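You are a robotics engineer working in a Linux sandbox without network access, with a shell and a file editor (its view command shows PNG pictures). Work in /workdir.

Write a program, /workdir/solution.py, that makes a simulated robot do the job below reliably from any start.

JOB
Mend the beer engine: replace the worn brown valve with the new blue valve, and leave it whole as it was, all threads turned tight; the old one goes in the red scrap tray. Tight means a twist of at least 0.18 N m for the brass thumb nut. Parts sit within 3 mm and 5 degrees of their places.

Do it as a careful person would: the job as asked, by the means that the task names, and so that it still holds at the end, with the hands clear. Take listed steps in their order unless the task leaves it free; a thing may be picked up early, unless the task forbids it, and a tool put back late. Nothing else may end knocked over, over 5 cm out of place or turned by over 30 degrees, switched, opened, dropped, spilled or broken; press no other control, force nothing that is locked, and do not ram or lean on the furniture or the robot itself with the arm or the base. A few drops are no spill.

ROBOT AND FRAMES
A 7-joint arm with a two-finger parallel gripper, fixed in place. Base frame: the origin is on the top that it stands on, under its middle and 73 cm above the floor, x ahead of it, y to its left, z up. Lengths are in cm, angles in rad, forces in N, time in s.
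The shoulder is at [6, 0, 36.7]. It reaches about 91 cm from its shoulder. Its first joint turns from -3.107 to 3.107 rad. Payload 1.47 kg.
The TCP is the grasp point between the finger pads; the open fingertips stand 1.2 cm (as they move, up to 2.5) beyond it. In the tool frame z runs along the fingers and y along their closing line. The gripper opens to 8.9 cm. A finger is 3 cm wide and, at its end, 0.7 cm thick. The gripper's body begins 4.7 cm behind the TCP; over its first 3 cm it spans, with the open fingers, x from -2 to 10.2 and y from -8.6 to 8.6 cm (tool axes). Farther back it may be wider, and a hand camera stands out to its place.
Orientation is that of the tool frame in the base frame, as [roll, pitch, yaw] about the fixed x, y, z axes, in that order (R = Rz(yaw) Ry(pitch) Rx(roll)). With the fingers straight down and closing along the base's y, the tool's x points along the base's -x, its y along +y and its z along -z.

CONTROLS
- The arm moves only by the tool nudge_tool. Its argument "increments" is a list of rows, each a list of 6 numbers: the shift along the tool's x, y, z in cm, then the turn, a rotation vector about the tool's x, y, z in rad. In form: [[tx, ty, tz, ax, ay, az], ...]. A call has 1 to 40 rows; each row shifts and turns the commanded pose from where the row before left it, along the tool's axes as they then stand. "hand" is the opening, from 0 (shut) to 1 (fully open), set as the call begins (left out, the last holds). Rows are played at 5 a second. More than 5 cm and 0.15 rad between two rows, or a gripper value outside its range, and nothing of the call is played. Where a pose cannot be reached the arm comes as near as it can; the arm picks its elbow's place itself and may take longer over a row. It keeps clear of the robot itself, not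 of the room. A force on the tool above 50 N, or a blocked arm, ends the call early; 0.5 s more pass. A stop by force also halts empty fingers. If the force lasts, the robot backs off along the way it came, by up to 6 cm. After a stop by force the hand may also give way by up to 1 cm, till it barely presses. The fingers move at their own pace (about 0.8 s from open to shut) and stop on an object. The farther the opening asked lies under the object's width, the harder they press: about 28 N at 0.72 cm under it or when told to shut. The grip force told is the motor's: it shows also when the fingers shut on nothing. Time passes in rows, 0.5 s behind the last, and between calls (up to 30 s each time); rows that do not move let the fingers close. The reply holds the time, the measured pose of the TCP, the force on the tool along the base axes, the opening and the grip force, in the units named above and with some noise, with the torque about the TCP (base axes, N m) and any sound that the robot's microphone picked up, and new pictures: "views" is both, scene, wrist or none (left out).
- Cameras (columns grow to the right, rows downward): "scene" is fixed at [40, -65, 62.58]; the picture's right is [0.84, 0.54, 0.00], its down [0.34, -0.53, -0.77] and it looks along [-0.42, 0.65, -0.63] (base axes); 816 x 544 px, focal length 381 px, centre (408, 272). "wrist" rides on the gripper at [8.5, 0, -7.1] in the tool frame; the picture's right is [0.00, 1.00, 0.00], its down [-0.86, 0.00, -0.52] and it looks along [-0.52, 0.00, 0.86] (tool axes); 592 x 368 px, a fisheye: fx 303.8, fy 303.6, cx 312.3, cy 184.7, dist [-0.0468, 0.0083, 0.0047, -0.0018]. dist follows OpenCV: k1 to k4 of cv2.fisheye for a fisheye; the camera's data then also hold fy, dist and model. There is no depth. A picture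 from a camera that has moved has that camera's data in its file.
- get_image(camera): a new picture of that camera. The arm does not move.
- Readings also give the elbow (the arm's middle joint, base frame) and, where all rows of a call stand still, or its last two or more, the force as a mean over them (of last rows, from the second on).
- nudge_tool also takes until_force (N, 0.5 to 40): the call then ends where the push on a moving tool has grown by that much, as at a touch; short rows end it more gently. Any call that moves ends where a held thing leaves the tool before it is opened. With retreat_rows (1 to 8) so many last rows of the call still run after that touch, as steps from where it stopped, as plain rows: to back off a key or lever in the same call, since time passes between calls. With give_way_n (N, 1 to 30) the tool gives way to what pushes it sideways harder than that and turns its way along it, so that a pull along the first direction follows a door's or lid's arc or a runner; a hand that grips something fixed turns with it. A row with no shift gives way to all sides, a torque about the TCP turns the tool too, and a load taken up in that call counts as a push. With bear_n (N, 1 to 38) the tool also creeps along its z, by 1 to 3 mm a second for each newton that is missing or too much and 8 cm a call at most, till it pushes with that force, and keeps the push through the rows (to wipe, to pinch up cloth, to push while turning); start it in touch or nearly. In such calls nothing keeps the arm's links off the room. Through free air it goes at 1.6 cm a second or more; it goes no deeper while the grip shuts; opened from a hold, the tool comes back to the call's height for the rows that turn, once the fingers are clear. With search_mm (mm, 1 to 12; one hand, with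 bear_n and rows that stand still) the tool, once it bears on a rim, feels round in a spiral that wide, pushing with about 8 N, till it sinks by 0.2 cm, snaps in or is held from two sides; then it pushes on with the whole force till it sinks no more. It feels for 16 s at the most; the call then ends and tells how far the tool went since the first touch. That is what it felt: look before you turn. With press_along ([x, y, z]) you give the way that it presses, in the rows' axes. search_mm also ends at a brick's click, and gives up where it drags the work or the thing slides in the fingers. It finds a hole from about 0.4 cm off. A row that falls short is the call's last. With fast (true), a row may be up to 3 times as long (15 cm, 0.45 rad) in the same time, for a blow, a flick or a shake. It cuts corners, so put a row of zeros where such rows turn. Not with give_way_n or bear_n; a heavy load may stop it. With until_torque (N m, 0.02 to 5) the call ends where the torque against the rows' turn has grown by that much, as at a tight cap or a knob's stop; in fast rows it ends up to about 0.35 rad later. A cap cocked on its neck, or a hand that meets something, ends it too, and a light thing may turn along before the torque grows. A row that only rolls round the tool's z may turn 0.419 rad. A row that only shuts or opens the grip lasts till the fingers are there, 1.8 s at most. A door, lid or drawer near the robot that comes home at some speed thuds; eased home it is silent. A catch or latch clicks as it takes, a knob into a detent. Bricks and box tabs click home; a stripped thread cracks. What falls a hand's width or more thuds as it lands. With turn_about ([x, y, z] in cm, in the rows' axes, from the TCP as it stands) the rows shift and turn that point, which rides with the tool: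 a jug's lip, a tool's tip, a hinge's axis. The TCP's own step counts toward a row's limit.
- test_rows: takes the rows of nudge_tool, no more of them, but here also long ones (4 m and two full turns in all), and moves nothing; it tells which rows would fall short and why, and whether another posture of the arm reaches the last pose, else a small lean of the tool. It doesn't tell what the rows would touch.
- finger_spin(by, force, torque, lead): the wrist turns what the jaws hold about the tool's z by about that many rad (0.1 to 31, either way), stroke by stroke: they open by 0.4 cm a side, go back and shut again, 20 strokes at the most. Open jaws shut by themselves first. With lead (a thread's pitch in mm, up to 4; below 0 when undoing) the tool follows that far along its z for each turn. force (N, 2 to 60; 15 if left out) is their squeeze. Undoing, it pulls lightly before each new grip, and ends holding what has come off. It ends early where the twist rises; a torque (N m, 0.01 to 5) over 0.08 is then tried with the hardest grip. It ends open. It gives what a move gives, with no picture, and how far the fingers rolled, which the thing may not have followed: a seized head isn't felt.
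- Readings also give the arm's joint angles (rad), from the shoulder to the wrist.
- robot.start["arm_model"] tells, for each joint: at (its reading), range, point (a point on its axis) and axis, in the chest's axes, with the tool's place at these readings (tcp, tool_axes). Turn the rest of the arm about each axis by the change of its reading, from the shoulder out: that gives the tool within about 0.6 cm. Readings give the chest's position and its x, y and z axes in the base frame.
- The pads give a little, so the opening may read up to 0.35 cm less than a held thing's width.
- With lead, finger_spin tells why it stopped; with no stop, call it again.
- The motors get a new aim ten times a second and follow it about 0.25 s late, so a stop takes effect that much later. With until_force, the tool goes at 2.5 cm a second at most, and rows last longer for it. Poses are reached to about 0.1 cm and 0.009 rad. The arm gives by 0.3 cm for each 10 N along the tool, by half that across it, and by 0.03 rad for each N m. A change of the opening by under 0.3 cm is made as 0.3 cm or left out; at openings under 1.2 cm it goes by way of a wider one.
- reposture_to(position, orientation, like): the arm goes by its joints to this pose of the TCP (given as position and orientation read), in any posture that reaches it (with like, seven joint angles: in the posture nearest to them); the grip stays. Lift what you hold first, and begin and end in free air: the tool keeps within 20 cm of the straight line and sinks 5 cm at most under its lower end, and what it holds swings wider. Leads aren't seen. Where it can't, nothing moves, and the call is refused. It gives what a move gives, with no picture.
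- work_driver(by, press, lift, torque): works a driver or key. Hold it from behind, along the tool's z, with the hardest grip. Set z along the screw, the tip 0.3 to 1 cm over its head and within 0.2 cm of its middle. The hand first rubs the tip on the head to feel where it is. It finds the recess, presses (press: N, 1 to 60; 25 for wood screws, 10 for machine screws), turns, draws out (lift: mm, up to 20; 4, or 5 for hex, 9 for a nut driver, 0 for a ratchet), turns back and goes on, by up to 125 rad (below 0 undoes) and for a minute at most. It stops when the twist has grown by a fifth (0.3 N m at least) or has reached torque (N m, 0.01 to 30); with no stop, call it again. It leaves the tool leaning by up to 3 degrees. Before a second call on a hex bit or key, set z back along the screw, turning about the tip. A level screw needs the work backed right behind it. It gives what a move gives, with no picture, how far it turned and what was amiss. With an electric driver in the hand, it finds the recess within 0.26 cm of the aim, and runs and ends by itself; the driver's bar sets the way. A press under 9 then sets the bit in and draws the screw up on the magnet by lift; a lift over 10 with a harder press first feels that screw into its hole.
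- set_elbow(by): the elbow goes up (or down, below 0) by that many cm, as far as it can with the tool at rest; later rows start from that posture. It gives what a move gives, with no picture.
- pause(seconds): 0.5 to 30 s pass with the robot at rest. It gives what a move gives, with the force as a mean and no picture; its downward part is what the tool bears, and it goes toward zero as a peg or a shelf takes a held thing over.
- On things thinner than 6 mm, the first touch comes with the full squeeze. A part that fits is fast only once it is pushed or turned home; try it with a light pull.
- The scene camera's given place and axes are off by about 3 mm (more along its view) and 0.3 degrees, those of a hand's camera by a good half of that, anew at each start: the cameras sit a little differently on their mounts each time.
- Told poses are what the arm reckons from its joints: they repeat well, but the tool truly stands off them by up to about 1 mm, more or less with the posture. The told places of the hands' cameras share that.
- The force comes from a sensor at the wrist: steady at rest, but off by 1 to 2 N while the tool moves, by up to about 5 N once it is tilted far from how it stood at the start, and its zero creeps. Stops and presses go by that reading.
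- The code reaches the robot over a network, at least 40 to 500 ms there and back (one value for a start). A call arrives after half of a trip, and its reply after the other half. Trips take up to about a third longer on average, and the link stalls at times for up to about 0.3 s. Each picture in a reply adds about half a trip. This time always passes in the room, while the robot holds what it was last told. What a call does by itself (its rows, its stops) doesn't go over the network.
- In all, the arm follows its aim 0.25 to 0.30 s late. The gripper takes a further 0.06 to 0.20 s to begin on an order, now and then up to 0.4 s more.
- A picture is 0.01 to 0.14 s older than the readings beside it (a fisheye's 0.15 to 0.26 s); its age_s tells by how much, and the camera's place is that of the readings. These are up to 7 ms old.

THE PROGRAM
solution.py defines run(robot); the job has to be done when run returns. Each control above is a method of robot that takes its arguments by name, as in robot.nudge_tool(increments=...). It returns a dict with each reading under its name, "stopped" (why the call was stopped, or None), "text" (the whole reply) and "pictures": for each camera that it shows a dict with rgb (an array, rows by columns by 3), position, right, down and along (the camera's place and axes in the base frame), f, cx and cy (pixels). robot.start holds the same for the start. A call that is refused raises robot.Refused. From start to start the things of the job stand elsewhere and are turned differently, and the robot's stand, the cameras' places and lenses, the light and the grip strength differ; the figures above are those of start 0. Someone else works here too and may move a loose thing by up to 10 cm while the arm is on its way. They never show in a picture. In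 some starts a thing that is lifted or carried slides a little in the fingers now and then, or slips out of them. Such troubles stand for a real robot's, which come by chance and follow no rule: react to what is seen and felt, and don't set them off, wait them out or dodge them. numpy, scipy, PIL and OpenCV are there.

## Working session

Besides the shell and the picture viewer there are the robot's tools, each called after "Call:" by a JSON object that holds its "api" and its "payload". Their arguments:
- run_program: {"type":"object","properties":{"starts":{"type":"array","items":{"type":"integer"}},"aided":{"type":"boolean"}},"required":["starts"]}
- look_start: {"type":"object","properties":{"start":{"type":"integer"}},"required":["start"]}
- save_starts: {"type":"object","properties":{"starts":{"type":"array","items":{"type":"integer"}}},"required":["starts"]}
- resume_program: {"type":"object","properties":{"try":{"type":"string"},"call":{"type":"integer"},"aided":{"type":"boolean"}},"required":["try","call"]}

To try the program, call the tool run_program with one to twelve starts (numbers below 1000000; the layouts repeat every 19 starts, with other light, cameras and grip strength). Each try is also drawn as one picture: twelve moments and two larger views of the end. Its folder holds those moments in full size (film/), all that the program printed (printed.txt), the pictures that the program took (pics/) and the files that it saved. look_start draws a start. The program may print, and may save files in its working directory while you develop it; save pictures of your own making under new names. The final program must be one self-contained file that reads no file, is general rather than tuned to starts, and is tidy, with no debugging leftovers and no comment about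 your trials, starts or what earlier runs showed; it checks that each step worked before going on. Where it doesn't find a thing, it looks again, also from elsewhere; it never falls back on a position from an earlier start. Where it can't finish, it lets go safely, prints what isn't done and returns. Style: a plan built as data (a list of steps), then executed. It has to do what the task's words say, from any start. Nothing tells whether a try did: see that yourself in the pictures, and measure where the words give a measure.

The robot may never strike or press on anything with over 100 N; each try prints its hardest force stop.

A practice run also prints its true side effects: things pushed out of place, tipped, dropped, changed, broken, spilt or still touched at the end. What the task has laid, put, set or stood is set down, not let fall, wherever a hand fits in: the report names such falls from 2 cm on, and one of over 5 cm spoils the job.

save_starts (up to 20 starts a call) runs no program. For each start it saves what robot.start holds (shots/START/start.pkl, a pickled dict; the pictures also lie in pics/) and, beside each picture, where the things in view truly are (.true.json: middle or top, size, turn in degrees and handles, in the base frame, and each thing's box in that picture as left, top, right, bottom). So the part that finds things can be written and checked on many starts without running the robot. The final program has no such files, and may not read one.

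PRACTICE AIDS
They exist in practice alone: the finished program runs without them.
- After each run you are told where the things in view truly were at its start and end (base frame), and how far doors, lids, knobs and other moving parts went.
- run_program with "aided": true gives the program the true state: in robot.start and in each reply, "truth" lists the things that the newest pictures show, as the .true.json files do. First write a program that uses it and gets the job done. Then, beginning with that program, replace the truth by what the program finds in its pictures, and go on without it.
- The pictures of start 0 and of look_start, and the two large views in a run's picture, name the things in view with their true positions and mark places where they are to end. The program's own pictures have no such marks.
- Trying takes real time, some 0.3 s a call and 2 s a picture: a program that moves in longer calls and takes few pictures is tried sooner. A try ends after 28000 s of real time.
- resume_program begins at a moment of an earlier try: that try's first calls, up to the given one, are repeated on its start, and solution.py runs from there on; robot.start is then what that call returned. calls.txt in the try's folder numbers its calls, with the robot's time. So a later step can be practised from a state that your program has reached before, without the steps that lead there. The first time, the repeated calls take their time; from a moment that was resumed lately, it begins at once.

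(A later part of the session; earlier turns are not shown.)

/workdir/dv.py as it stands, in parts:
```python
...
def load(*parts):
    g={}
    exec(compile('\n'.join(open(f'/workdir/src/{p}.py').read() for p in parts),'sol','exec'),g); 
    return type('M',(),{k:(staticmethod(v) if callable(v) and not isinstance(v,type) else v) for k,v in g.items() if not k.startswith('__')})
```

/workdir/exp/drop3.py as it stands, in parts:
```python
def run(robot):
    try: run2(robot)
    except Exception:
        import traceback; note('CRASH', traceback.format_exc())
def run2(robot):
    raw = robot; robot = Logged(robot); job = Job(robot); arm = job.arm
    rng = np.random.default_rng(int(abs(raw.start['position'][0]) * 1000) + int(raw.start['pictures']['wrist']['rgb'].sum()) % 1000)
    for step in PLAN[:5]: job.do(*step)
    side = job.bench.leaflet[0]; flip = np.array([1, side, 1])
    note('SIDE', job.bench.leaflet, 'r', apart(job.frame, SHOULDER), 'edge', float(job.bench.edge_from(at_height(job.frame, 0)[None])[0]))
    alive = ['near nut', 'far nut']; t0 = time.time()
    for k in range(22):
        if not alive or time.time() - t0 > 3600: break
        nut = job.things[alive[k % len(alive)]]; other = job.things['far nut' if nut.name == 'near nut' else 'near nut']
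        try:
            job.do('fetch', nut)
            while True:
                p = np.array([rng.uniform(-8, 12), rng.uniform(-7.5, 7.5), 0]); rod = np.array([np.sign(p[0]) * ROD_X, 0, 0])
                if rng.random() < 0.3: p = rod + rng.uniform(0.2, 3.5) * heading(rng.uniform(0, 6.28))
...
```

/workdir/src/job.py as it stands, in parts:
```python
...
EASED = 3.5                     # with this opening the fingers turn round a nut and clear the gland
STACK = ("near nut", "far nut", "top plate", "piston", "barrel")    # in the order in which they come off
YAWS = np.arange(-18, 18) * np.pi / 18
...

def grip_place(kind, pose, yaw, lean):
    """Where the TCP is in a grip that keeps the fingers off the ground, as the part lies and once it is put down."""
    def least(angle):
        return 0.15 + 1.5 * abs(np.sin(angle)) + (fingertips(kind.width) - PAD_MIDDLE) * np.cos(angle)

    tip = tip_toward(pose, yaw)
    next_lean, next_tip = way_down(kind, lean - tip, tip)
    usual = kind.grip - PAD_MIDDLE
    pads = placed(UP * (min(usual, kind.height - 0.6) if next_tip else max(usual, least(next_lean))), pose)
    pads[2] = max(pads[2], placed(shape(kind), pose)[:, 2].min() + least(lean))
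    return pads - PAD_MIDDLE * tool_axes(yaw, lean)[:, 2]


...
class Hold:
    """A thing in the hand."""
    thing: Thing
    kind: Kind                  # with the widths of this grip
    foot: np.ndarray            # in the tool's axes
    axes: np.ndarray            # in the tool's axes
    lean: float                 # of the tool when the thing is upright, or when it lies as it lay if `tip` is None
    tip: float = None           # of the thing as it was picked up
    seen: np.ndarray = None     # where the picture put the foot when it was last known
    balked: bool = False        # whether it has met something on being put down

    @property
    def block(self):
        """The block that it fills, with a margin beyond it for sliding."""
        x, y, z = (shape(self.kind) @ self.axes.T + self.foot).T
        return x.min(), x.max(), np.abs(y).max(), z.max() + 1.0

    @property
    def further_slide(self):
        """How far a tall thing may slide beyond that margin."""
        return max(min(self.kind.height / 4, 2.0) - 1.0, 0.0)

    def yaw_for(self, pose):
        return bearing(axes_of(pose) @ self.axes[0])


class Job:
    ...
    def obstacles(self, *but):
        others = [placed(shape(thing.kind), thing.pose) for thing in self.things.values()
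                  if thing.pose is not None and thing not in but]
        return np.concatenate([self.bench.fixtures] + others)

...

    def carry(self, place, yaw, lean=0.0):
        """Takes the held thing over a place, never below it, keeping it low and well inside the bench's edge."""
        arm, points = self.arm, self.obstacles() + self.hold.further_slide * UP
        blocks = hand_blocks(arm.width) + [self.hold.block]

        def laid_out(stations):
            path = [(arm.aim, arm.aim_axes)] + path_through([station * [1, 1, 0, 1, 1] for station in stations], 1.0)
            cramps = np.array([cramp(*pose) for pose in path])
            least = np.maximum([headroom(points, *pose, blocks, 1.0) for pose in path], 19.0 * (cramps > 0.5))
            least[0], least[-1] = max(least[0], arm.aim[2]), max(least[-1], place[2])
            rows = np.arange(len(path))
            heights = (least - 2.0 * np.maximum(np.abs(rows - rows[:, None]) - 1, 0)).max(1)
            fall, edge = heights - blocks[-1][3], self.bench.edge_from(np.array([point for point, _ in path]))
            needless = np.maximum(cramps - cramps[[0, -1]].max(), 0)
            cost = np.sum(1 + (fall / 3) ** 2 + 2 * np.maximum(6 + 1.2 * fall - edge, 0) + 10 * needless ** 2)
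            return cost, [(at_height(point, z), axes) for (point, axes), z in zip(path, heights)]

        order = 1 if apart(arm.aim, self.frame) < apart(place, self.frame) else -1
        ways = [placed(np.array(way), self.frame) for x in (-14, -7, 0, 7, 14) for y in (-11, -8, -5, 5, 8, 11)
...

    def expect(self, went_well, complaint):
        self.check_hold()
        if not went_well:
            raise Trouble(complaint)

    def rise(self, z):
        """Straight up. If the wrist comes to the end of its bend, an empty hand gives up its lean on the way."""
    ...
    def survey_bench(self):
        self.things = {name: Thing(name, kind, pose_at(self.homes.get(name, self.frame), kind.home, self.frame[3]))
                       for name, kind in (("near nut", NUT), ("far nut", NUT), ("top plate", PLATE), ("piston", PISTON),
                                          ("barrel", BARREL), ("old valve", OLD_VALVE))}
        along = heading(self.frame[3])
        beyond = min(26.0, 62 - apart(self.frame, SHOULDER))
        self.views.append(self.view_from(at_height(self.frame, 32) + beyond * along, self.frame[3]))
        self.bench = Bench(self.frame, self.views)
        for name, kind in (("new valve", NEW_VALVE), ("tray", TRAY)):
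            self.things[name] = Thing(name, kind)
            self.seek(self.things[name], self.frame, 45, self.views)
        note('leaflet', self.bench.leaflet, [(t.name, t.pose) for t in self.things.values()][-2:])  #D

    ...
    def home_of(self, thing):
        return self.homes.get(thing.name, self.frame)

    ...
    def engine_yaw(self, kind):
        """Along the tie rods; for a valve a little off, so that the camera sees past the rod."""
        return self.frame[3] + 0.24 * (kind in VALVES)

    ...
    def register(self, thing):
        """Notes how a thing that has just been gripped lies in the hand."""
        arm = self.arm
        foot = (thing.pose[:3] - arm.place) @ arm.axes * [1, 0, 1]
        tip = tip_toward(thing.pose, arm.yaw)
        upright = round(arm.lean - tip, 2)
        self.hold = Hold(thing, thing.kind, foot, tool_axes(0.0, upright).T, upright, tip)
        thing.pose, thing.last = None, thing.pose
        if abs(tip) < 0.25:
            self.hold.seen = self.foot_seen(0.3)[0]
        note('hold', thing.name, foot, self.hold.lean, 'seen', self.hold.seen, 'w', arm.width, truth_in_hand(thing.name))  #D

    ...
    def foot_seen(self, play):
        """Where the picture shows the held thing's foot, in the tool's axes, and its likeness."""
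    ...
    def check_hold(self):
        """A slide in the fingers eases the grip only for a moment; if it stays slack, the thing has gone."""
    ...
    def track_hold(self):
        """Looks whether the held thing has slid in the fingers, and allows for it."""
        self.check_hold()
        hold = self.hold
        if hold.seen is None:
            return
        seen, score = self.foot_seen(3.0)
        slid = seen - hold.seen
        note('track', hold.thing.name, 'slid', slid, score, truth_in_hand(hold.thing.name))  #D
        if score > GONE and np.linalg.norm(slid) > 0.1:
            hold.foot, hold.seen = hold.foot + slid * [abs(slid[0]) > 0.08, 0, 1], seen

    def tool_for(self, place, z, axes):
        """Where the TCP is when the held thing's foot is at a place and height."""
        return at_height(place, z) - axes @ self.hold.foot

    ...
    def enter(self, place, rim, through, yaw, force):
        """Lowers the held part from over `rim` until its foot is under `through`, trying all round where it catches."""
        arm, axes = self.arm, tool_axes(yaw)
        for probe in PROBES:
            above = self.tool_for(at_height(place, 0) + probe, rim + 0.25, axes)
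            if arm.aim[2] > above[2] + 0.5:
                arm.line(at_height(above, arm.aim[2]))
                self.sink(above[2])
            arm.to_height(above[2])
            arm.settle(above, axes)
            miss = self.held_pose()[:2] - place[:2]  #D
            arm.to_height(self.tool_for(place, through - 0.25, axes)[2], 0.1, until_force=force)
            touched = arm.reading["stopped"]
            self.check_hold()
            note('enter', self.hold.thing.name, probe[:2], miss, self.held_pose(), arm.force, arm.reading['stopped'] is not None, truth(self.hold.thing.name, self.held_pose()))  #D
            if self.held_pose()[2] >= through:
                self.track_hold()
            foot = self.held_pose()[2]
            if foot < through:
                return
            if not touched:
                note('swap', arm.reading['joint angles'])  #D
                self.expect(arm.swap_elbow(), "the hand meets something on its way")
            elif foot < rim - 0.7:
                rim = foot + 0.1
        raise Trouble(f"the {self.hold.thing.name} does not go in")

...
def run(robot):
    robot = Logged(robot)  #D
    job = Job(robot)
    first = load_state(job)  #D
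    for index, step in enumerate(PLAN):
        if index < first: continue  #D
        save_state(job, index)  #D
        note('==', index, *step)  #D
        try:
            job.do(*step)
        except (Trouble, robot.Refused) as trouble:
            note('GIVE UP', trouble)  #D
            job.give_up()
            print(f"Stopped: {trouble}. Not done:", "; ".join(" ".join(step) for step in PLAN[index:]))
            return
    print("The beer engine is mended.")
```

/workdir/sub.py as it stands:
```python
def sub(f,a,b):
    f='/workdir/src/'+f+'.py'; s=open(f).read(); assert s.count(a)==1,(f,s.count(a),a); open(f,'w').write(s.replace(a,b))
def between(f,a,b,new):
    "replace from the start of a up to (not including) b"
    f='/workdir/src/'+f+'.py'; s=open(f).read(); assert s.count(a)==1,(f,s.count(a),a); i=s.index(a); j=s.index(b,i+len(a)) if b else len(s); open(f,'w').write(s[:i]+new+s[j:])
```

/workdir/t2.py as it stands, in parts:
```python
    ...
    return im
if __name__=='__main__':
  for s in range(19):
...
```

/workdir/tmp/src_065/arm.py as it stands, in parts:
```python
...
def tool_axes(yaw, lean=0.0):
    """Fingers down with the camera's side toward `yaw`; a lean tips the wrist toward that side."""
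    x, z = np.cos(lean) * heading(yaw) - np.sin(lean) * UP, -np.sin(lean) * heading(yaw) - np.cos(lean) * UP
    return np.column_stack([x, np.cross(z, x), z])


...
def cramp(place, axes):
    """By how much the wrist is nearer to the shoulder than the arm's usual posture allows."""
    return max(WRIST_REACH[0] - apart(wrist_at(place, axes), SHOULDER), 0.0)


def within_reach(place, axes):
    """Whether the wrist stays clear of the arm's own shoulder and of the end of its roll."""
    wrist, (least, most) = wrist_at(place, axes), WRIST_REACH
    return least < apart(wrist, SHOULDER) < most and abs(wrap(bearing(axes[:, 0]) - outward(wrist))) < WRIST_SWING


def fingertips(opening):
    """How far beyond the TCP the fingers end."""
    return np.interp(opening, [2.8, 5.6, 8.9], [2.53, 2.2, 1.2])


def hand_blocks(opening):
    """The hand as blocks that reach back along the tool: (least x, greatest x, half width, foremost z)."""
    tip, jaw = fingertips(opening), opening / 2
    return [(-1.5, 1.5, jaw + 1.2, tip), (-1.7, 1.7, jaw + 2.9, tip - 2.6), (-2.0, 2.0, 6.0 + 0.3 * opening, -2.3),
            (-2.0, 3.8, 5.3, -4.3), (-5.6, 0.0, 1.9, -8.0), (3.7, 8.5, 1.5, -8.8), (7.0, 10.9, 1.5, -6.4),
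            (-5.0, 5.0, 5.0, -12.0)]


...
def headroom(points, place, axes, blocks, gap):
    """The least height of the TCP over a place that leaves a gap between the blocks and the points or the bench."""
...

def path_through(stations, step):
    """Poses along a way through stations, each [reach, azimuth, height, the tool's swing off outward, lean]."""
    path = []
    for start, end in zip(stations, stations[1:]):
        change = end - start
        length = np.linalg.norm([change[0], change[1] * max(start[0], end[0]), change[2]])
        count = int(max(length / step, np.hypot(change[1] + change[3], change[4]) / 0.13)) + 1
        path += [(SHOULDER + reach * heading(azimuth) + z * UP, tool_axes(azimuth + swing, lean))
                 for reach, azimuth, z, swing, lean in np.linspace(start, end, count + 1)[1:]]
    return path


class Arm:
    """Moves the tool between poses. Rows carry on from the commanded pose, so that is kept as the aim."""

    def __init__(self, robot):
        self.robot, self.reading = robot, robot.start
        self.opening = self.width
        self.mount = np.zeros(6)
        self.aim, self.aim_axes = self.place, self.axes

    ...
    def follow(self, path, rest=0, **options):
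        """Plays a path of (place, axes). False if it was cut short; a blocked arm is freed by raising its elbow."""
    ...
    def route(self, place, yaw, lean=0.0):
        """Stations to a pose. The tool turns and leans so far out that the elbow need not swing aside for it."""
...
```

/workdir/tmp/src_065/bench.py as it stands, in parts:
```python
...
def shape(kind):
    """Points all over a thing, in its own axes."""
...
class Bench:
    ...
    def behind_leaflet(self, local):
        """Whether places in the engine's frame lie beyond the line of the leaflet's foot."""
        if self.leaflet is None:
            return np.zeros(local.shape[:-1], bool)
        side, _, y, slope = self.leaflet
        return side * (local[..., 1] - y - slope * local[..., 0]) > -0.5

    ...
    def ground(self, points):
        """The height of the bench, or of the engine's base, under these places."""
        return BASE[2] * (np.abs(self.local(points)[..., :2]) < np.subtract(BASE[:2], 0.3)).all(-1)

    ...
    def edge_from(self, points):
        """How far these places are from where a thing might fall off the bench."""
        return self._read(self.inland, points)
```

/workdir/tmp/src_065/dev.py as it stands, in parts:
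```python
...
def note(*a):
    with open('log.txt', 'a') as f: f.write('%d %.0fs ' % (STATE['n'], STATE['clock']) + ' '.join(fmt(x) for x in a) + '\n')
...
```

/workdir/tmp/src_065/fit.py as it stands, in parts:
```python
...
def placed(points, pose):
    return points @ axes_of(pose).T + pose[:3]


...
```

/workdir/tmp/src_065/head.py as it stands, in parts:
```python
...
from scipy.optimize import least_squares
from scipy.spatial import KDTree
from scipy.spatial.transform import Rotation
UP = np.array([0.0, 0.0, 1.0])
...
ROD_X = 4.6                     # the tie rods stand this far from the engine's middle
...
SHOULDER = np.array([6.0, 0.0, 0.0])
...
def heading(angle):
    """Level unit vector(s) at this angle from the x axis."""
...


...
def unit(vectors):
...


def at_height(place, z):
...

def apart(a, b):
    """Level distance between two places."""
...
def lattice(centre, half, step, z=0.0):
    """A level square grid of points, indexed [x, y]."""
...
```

View /workdir/tmp/m.png

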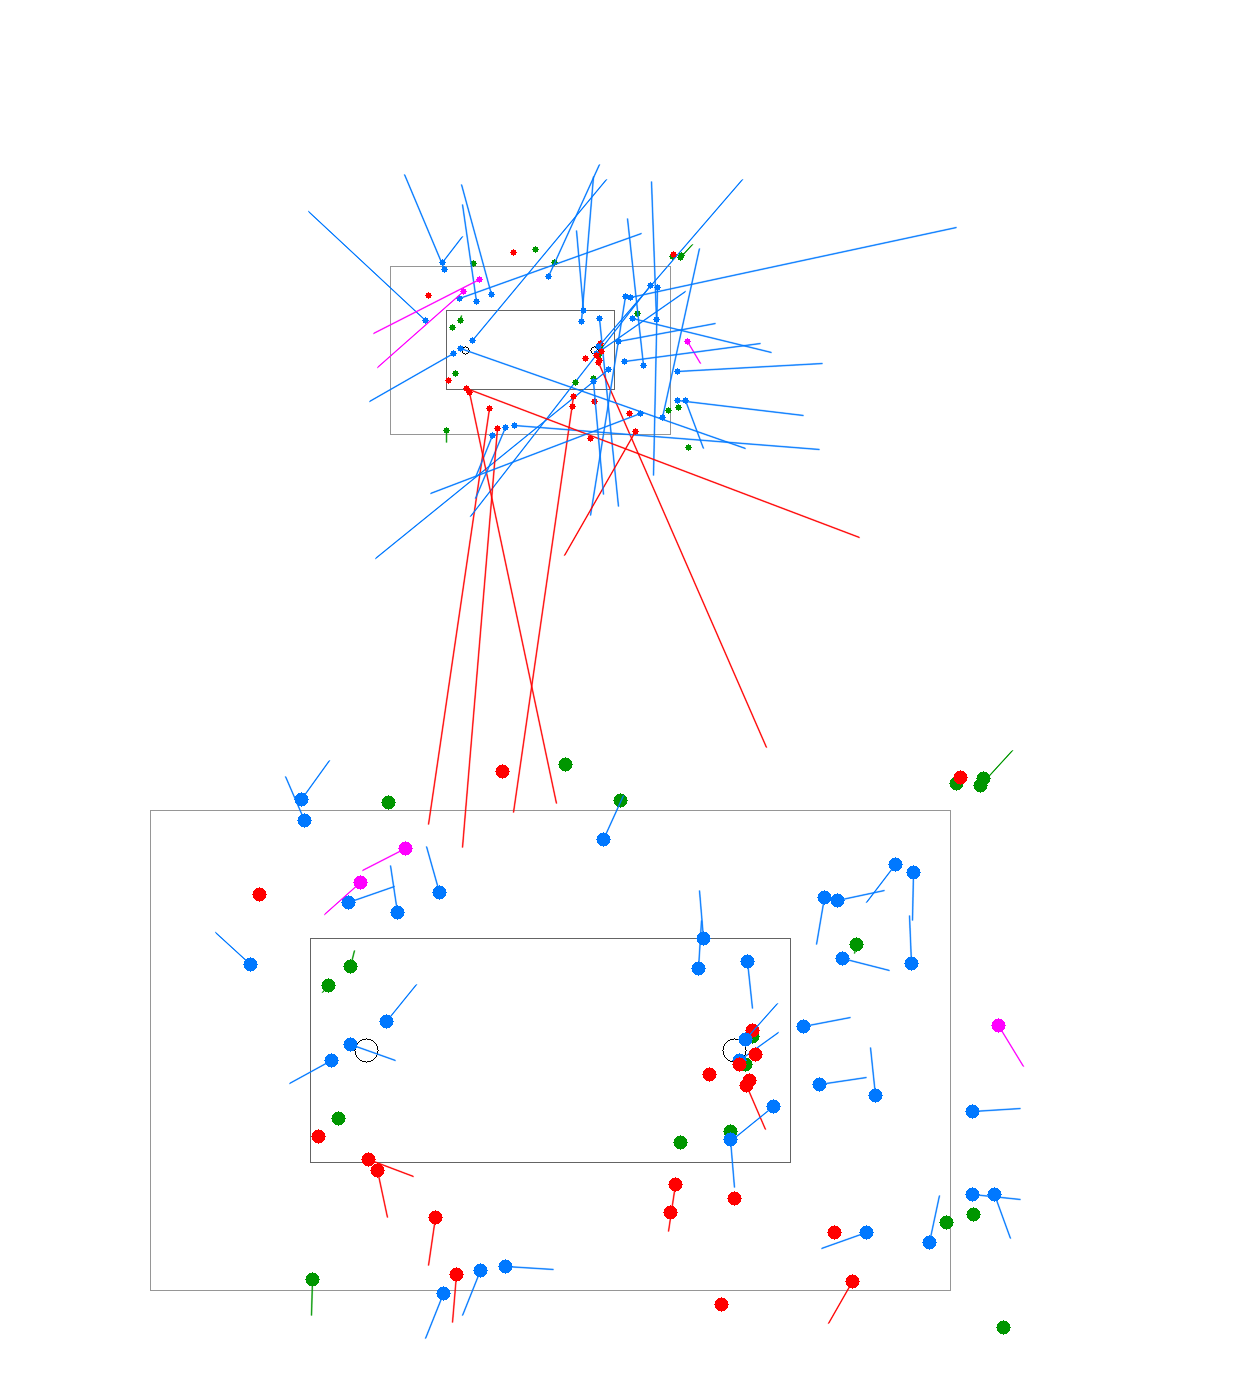

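```bash
cd /workdir
cat build.py dv.py; cat > e10.py <<'EOF'
from sub import *
sub('head', 'from scipy.spatial import KDTree', 'from scipy.sparse.csgraph import dijkstra\nfrom scipy.spatial import KDTree')
between('arm', 'def path_through(', 'class Arm:', '''def tool_pose(station):
    """(place, axes) at a station, which is [reach, azimuth, height, the tool's swing off outward, lean]."""
    reach, azimuth, z, swing, lean = station
    return SHOULDER + reach * heading(azimuth) + z * UP, tool_axes(azimuth + swing, lean)


def path_through(stations, step):
    path = []
    for start, end in zip(stations, stations[1:]):
        change = end - start
        length = np.linalg.norm([change[0], change[1] * max(start[0], end[0]), change[2]])
        count = int(max(length / step, np.hypot(change[1] + change[3], change[4]) / 0.13)) + 1
        path += map(tool_pose, np.linspace(start, end, count + 1)[1:])
    return path


def thinned(path, step):
    """A path without the poses that rows of some length can skip."""
    kept = [path[0]]
    for pose, (place, axes) in zip(path[1:], path[2:]):
        if np.linalg.norm(place - kept[-1][0]) > step or Rotation.from_matrix(kept[-1][1].T @ axes).magnitude() > 0.14:
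            kept.append(pose)
    return kept + [path[-1]]


''')
open('src/route.py', 'w').write('''

# ---------------------------------------------------------------- carrying

class Route:
    """The way for a held thing to over a place: low, and where a fall would leave it on the bench."""

    def __init__(self, arm, bench, points, load):
        self.arm, self.bench, self.points = arm, bench, points
        self.blocks, self.below = hand_blocks(arm.width) + [load], load[3]

    def least_heights(self, poses, gap):
        return np.array([max(headroom(self.points, *pose, self.blocks, gap), 19.0 * (cramp(*pose) > 0.5))
                         for pose in poses])

    def costs(self, poses, heights):
        """Of passing through poses; the first and the last are the route's ends."""
        cramps = np.array([cramp(*pose) for pose in poses])
        peril = self.bench.peril(np.array([place for place, _ in poses]), heights - self.below)
        return 1 + peril + 10 * np.maximum(cramps - cramps[[0, -1]].max(), 0) ** 2

    def cheapest(self, start, end, delay):
        """Stations along the cheapest way over a grid. The greater the delay, the later the tool turns and leans."""
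        grid = placed(lattice([0, 0], 40, 2.0).reshape(-1, 3), self.bench.frame)
        grid = grid[(self.bench.edge_from(grid) > 1) & ~self.bench.behind_leaflet(self.bench.local(grid))]
        stations, (first, _), (last, _) = [start], tool_pose(start), tool_pose(end)
        for spot in grid:
            share = (apart(spot, first) / (apart(spot, first) + apart(spot, last) + 1e-9)) ** delay
            station = np.r_[self.arm.station(spot)[:3], start[3:] + share * (end - start)[3:]]
            stations += [station] * bool(within_reach(*tool_pose(station)))
        stations.append(end)
        poses = [tool_pose(station) for station in stations]
        costs, spots = self.costs(poses, self.least_heights(poses, 1.6)), np.array([place[:2] for place, _ in poses])
        steps = np.linalg.norm(spots - spots[:, None], axis=-1)
        _, before = dijkstra(steps * (steps < 4.6) * (costs + costs[:, None]), indices=0, return_predecessors=True)
        way, node = [end], before[-1]
        while node > 0:
            way, node = [stations[node]] + way, before[node]
        return [start] + way

    def laid_out(self, stations):
        """(cost, path) through stations, at the least heights that clear everything and can be climbed to."""
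        path = [(self.arm.aim, self.arm.aim_axes)] + path_through([each * [1, 1, 0, 1, 1] for each in stations], 1.0)
        least, rows = self.least_heights(path, 1.0), np.arange(len(path))
        least[0], least[-1] = max(least[0], stations[0][2]), max(least[-1], stations[-1][2])
        heights = (least - 2.0 * np.maximum(np.abs(rows - rows[:, None]) - 1, 0)).max(1)
        return self.costs(path, heights).sum(), [(at_height(place, z), axes) for (place, axes), z in zip(path, heights)]

    def to(self, place, yaw, lean):
        """The path, which begins straight above the tool and ends straight above the place."""
        direct = self.arm.route(place, yaw, lean)
        ways = [direct] + [self.cheapest(direct[0], direct[-1], delay) for delay in (0.4, 1.0, 2.5)]
        return thinned(min(map(self.laid_out, ways), key=lambda way: way[0])[1], 2.6)
'''[1:])
between('job', '    def carry(self', '    def expect(', '''    def carry(self, place, yaw, lean=0.0):
        """Takes the held thing over a place, never below it."""
        points = self.obstacles() + self.hold.further_slide * UP
        path = Route(self.arm, self.bench, points, self.hold.block).to(place, yaw, lean)
        note('carry', len(path), [np.round(self.bench.local(p) - self.hold.foot[2] * UP) for p, _ in path[::3]])  #D
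        self.rise(path[0][0][2])
        arrived = self.arm.follow(path[1:])
        self.check_hold()
        return arrived

''')
between('job', '    @property\n    def further_slide', '    def yaw_for', '''    @property
    def depth(self):
        """How far it can slide before it is out of the fingers."""
        return float(fingertips(self.kind.width) - (shape(self.kind) @ self.axes[2]).min() - self.foot[2])

    @property
    def further_slide(self):
        """How far it may slide beyond that margin."""
        return float(np.clip(self.depth - 2.0, 0.0, 2.0))

''')
sub('job', 'self.foot_seen(3.0)', 'self.foot_seen(max(hold.depth, 3.0))')
s=open('src/bench.py').read().rstrip('\n')+'''

    def peril(self, points, falls):
        """How bad falls from some heights at these places are. What falls is thrown outward from the engine."""
        local = self.local(points) * [1, 1, 0]
        aside = unit(local - np.clip(local, [-ROD_X, 0, 0], [ROD_X, 0, 0]))
        landings = placed(local + aside * falls[:, None], self.frame)
        return (falls / 3) ** 2 + falls * np.maximum(8 - self.edge_from(landings), 0)

'''
open('src/bench.py','w').write(s)
EOF
python3 e10.py; cat src/ORDER; sed -i 's/arm job/arm route job/' src/ORDER; cat src/ORDER; tail -c 100 src/fit.py | cat -A | tail -3; head -3 src/job.py | cat -A
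```

```text
import sys,re,base64,zlib,pickle
dev='final' not in sys.argv
parts=['head']+(['dev'] if dev else [])+open('/workdir/src/ORDER').read().split()
s=''.join(open(f'/workdir/src/{p}.py').read() for p in parts)
if not dev: s=''.join(l for l in s.splitlines(True) if not l.rstrip().endswith('#D'))
if 'resume' in sys.argv:
    raw=open(f'/workdir/runs/{sys.argv[2]}/state_{sys.argv[3]}.bin','rb').read()
    s=s.replace('RESUME = None','RESUME = %r'%base64.b64encode(raw).decode()); print('call',pickle.loads(zlib.decompress(raw))['n'])
if 'tail' in sys.argv: s+='\n'+open(sys.argv[sys.argv.index('tail')+1]).read()
s=re.sub(r'\n{4,}','\n\n\n',s)
compile(s,'s','exec'); open('/workdir/solution.py','w').write(s); print(len(s.splitlines()),'lines')
"dev helpers"
import pickle,glob,json,numpy as np,cv2
def shot(i):
    s=pickle.load(open(f'/workdir/shots/{i}/start.pkl','rb')); T=[]
    for c in ('scene','wrist'):
        t=json.load(open(f'/workdir/shots/{i}/pics/000_{c}.true.json')); T+=t if isinstance(t,list) else t.get('things',t)
    return s,T
def survey(s):
    L=pickle.load(open(glob.glob(f'/workdir/runs/01[123]_start{s}/log.pkl')[0],'rb'))
    R=[r for r in L if 'wrist' in r['pictures']]
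    return R,[t for r in L for t in r['truth']]
def th(T,n): 
    x=[t for t in T if t['name']==n]
    return x[0] if x else None
def grid(ims,cols,out):
    h=max(i.shape[0] for i in ims); w=max(i.shape[1] for i in ims)
    ims=[np.pad(i,((0,h-i.shape[0]),(0,w-i.shape[1]),(0,0))) for i in ims]
    while len(ims)%cols: ims.append(np.zeros_like(ims[0]))
    cv2.imwrite(out,np.vstack([np.hstack(ims[r:r+cols]) for r in range(0,len(ims),cols)]))
def load(*parts):
    g={}
    exec(compile('\n'.join(open(f'/workdir/src/{p}.py').read() for p in parts),'sol','exec'),g); 
    return type('M',(),{k:(staticmethod(v) if callable(v) and not isinstance(v,type) else v) for k,v in g.items() if not k.startswith('__')})
parts view fit bench arm job
parts view fit bench arm route job
    misses(fit)$
    return fit[:6], (fit[6:8], fit[8:10])$
$
$
# ---------------------------------------------------------------- the job$
$
```

```bash
cd /workdir && cat > t38.py <<'EOF'
import sys,glob,pickle,zlib,time,os,numpy as np,cv2,base64
from multiprocessing import Pool
os.chdir('/workdir/tmp')
def mod(src):
    g={}; exec(compile(''.join(open(f'{src}/{p}.py').read() for p in ['head','dev']+open(f'{src}/ORDER').read().split()),'sol','exec'),g); g['note']=lambda *a:None; return g
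class Fake:
    Refused=KeyError
    def __init__(s): s.start=dict(position=[30,0,30],orientation=[3.14,0,0],width=3.0,grasp_force=20,**{'joint angles':[0]*7})
def job_at(g,run,index):
    g['RESUME']=base64.b64encode(open(f'{run}/state_{index}.bin','rb').read()); job=g['Job'](Fake()); g['load_state'](job); return job
STEPS=[(9,'new valve',4.4),(10,'barrel',5.9),(11,'piston',11.7),(12,'top plate',15.9),(13,'far nut',14.3),(14,'near nut',14.3)]
def route(g,run,index,name,z,back=False):
    job=job_at(g,run,index); th=job.things[name]; arm=job.arm; yaw=th.pose[3] if 'valve' not in name else job.engine_yaw(th.kind)
    def put(place,yaw):
        arm.aim,arm.aim_axes=place,g['tool_axes'](yaw); arm.reading=dict(position=place,orientation=g['Rotation'].from_matrix(arm.aim_axes).as_euler('xyz'),width=th.kind.width,grasp_force=20,**{'joint angles':[0]*6+[g['wrap'](g['outward'](place)-yaw)]})
    put(g['grip_place'](th.kind,th.pose,yaw,0.0),yaw); job.foot_seen=lambda p:(None,0); g['truth_in_hand']=lambda n:''; pose=th.pose; job.register(th)
    out=[]; job.rise=lambda z:out.append(g['at_height'](arm.aim,z)); arm.follow=lambda p,*a,**k:out.extend(x for x,_ in p)
    ey=job.engine_yaw(th.kind); t=time.time()
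    if back:
        put(job.tool_for(job.home_of(th),13.3,g['tool_axes'](ey)),g['outward'](job.home_of(th))+2.3); job.carry(job.tool_for(pose,2,g['tool_axes'](yaw)),yaw)
    else: job.carry(job.tool_for(job.home_of(th),z,g['tool_axes'](ey)),ey)
    P=np.array(out)-[0,0,job.hold.foot[2]]
    return job,P,time.time()-t
def one(run):
    G=[mod('/workdir/tmp/src_065'),mod('/workdir/src')]; ims=[]; T=0
    for index,name,z,back in [s+(False,) for s in STEPS[1:]]+[STEPS[-1]+(True,)]:
        im=np.full((170,290,3),255,np.uint8); px=lambda p:(int(120+4.5*p[0]),int(85-4.5*p[1]))
        for k,g in enumerate(G):
            job,P,dt=route(g,run,index,name,z,back); b=job.bench; T=max(T,dt*k)
            if k==0:
                for p in g['lattice']([0,0],40,0.5).reshape(-1,3)[(lambda e:(e>0.2)&(e<0.9))(b.edge_from(g['placed'](g['lattice']([0,0],40,0.5).reshape(-1,3),job.frame)))]: cv2.circle(im,px(p),1,(150,200,255),-1)
                for p in b.local(job.obstacles()): cv2.circle(im,px(p),1,(200,200,200) if p[2]<7 else (130,130,130),-1)
            for p in b.local(P): cv2.circle(im,px(p),1 if k==0 else int(1+p[2]/4),(0,0,255) if k==0 else (255,0,0),1)
        cv2.putText(im,run.split('start')[1]+' '+name+' back'*back,(2,10),0,0.4,(0,0,0)); ims.append(im)
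    return np.hstack(ims),T
if __name__=='__main__':
    runs=[r for a in sys.argv[1:] for r in sorted(glob.glob('/workdir/runs/'+a))]
    R=Pool(6).map(one,runs); cv2.imwrite('m.png',np.vstack([r[0] for r in R])); print([round(r[1],1) for r in R])
EOF
OMP_NUM_THREADS=1 python3 t38.py '066*' 064_start{404,436,437,439}
```

```text
[5.7, 6.2, 6.4, 6.3, 5.3, 5.9, 4.9]
```

View /workdir/tmp/m.png

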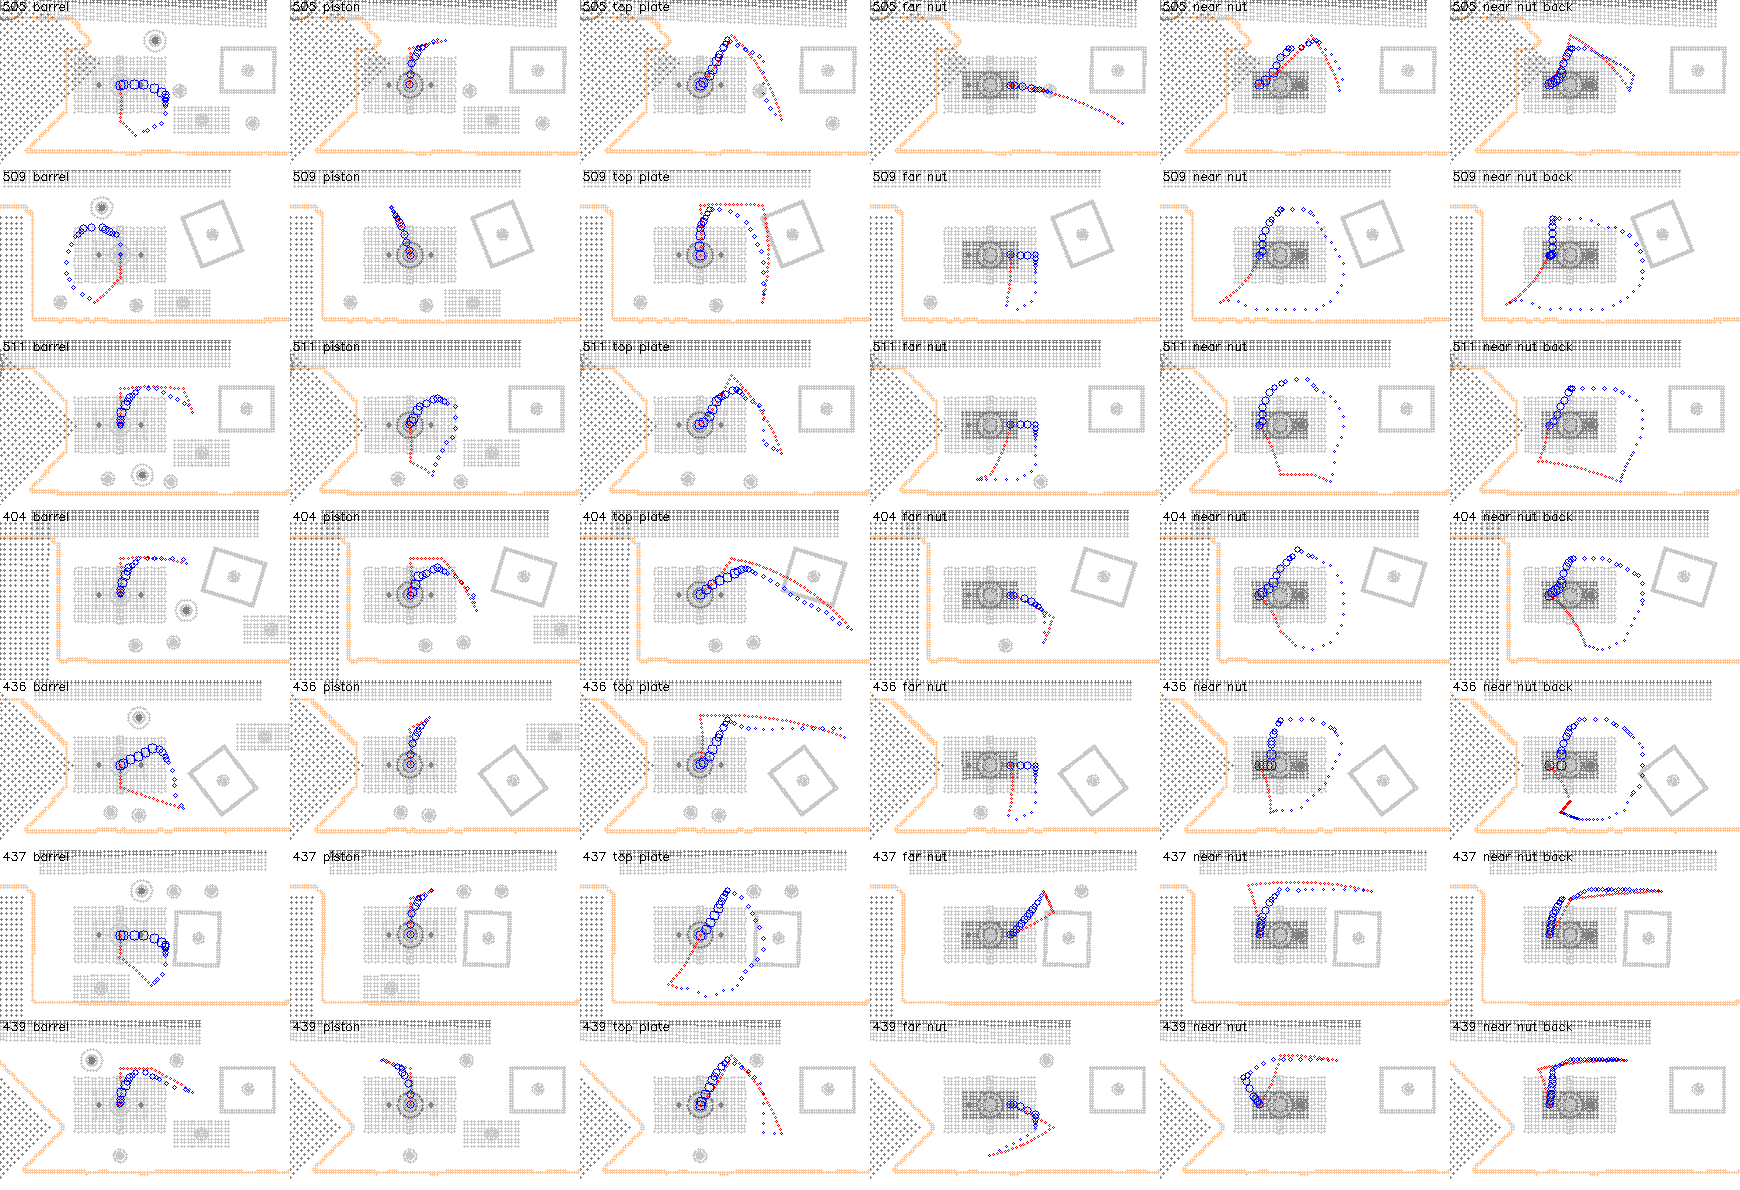

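```bash
cd /workdir && python3 - <<'EOF'
from sub import *
sub('bench', '''        return (falls / 3) ** 2 + falls * np.maximum(8 - self.edge_from(landings), 0)
''', '''        return (1 + (falls / 3) ** 2) * (1 + (self.ground(points) > 0) + np.maximum(8 - self.edge_from(landings), 0) * 0.7)
''')
sub('route', 'return 1 + peril + 10 *', 'return peril + 20 *')
EOF
OMP_NUM_THREADS=1 python3 t38.py '066*' 064_start{436,437} 053_start{86,87}
```

```text
[5.5, 6.5, 6.3, 6.6, 6.3, 7.2, 5.0]
```

View /workdir/tmp/m.png

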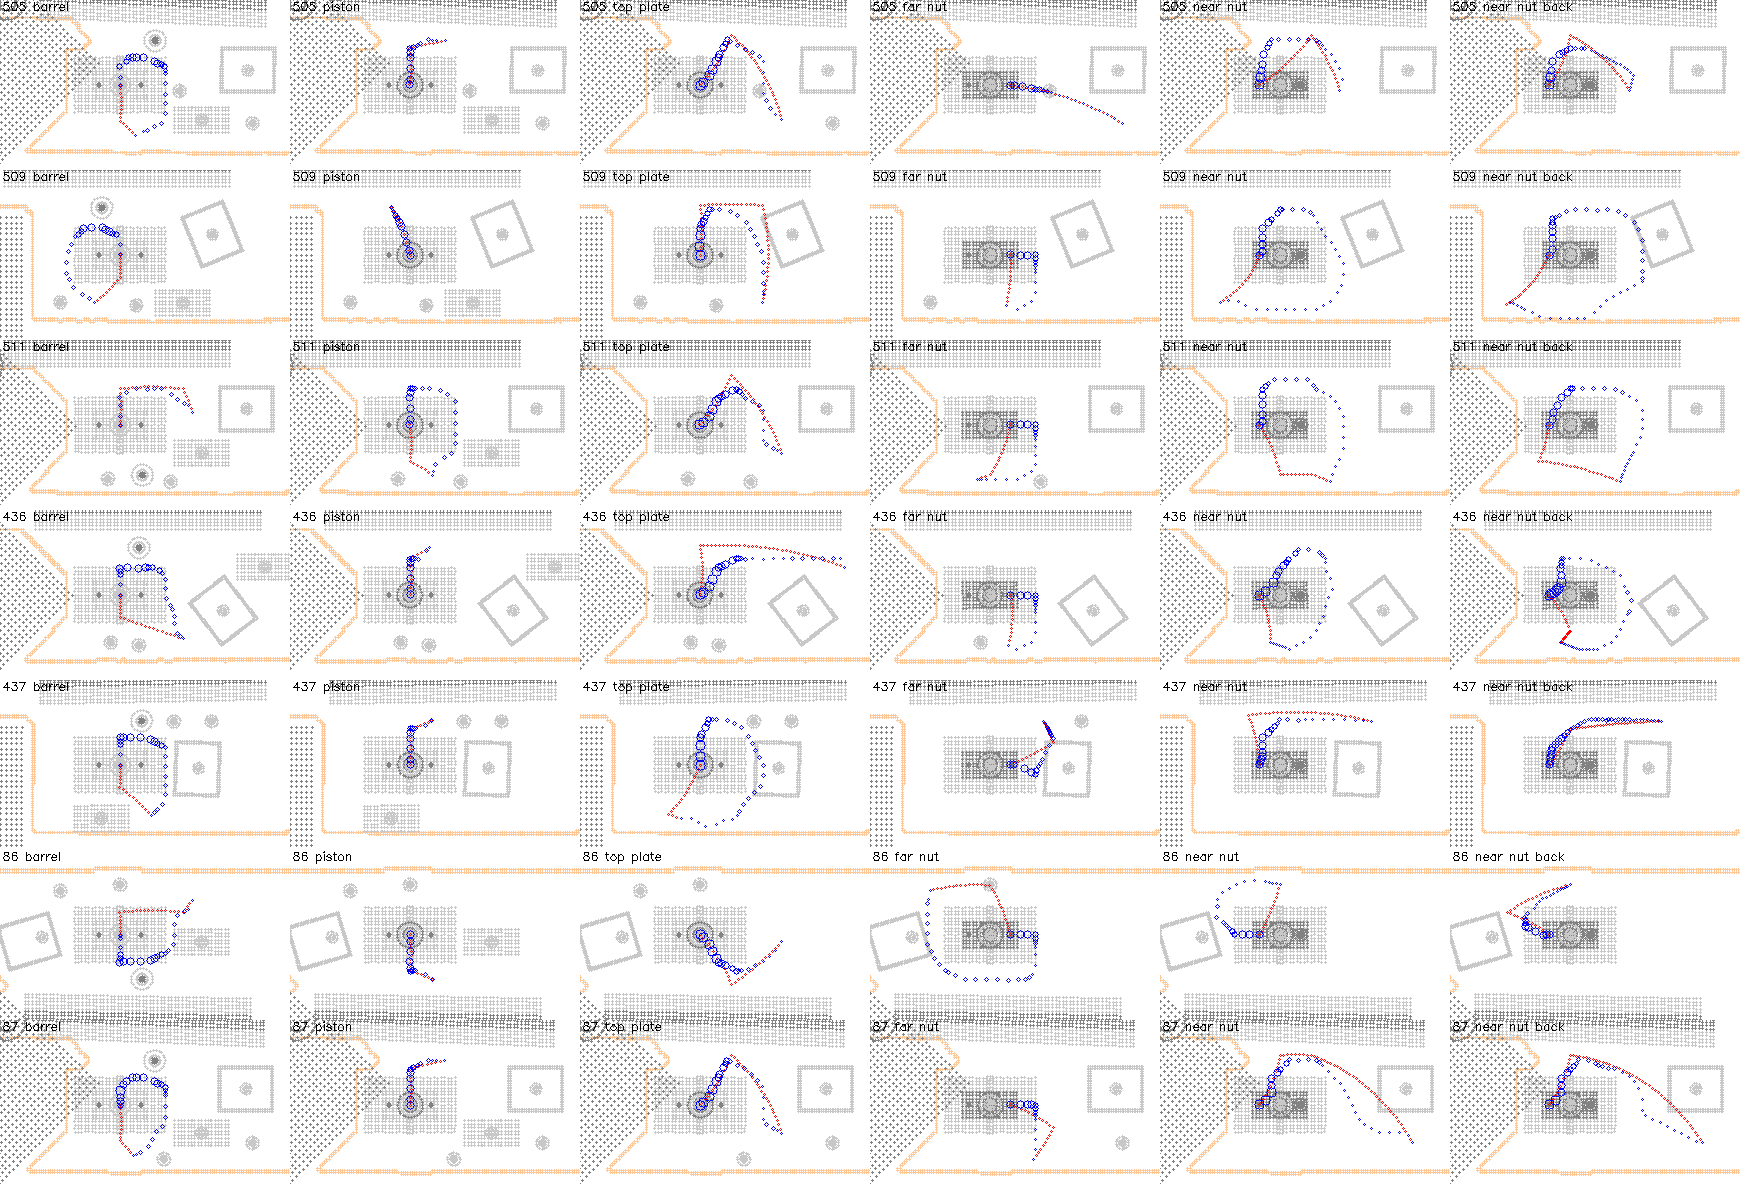

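```bash
cd /workdir && wc -l src/*.py && cat src/route.py && grep -n "def peril" -A32 src/bench.py
```

```text
   275 src/arm.py
   144 src/bench.py
    56 src/dev.py
   260 src/fit.py
    74 src/head.py
  1101 src/job.py
    72 src/parts.py
    52 src/route.py
   123 src/view.py
  2157 total

# ---------------------------------------------------------------- carrying

class Route:
    """The way for a held thing to over a place: low, and where a fall would leave it on the bench."""

    def __init__(self, arm, bench, points, load):
        self.arm, self.bench, self.points = arm, bench, points
        self.blocks, self.below = hand_blocks(arm.width) + [load], load[3]

    def least_heights(self, poses, gap):
        return np.array([max(headroom(self.points, *pose, self.blocks, gap), 19.0 * (cramp(*pose) > 0.5))
                         for pose in poses])

    def costs(self, poses, heights):
        """Of passing through poses; the first and the last are the route's ends."""
        cramps = np.array([cramp(*pose) for pose in poses])
        peril = self.bench.peril(np.array([place for place, _ in poses]), heights - self.below)
        return peril + 20 * np.maximum(cramps - cramps[[0, -1]].max(), 0) ** 2

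    def cheapest(self, start, end, delay):
        """Stations along the cheapest way over a grid. The greater the delay, the later the tool turns and leans."""
        grid = placed(lattice([0, 0], 40, 2.0).reshape(-1, 3), self.bench.frame)
        grid = grid[(self.bench.edge_from(grid) > 1) & ~self.bench.behind_leaflet(self.bench.local(grid))]
        stations, (first, _), (last, _) = [start], tool_pose(start), tool_pose(end)
        for spot in grid:
            share = (apart(spot, first) / (apart(spot, first) + apart(spot, last) + 1e-9)) ** delay
            station = np.r_[self.arm.station(spot)[:3], start[3:] + share * (end - start)[3:]]
            stations += [station] * bool(within_reach(*tool_pose(station)))
        stations.append(end)
        poses = [tool_pose(station) for station in stations]
        costs, spots = self.costs(poses, self.least_heights(poses, 1.6)), np.array([place[:2] for place, _ in poses])
        steps = np.linalg.norm(spots - spots[:, None], axis=-1)
        _, before = dijkstra(steps * (steps < 4.6) * (costs + costs[:, None]), indices=0, return_predecessors=True)
        way, node = [end], before[-1]
        while node > 0:
            way, node = [stations[node]] + way, before[node]
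        return [start] + way

    def laid_out(self, stations):
        """(cost, path) through stations, at the least heights that clear everything and can be climbed to."""
        path = [(self.arm.aim, self.arm.aim_axes)] + path_through([each * [1, 1, 0, 1, 1] for each in stations], 1.0)
        least, rows = self.least_heights(path, 1.0), np.arange(len(path))
        least[0], least[-1] = max(least[0], stations[0][2]), max(least[-1], stations[-1][2])
        heights = (least - 2.0 * np.maximum(np.abs(rows - rows[:, None]) - 1, 0)).max(1)
        return self.costs(path, heights).sum(), [(at_height(place, z), axes) for (place, axes), z in zip(path, heights)]

    def to(self, place, yaw, lean):
        """The path, which begins straight above the tool and ends straight above the place."""
        direct = self.arm.route(place, yaw, lean)
        ways = [direct] + [self.cheapest(direct[0], direct[-1], delay) for delay in (0.4, 1.0, 2.5)]
        return thinned(min(map(self.laid_out, ways), key=lambda way: way[0])[1], 2.6)
138:    def peril(self, points, falls):
139-        """How bad falls from some heights at these places are. What falls is thrown outward from the engine."""
140-        local = self.local(points) * [1, 1, 0]
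141-        aside = unit(local - np.clip(local, [-ROD_X, 0, 0], [ROD_X, 0, 0]))
142-        landings = placed(local + aside * falls[:, None], self.frame)
143-        return (1 + (falls / 3) ** 2) * (1 + (self.ground(points) > 0) + np.maximum(8 - self.edge_from(landings), 0) * 0.7)
144-
```

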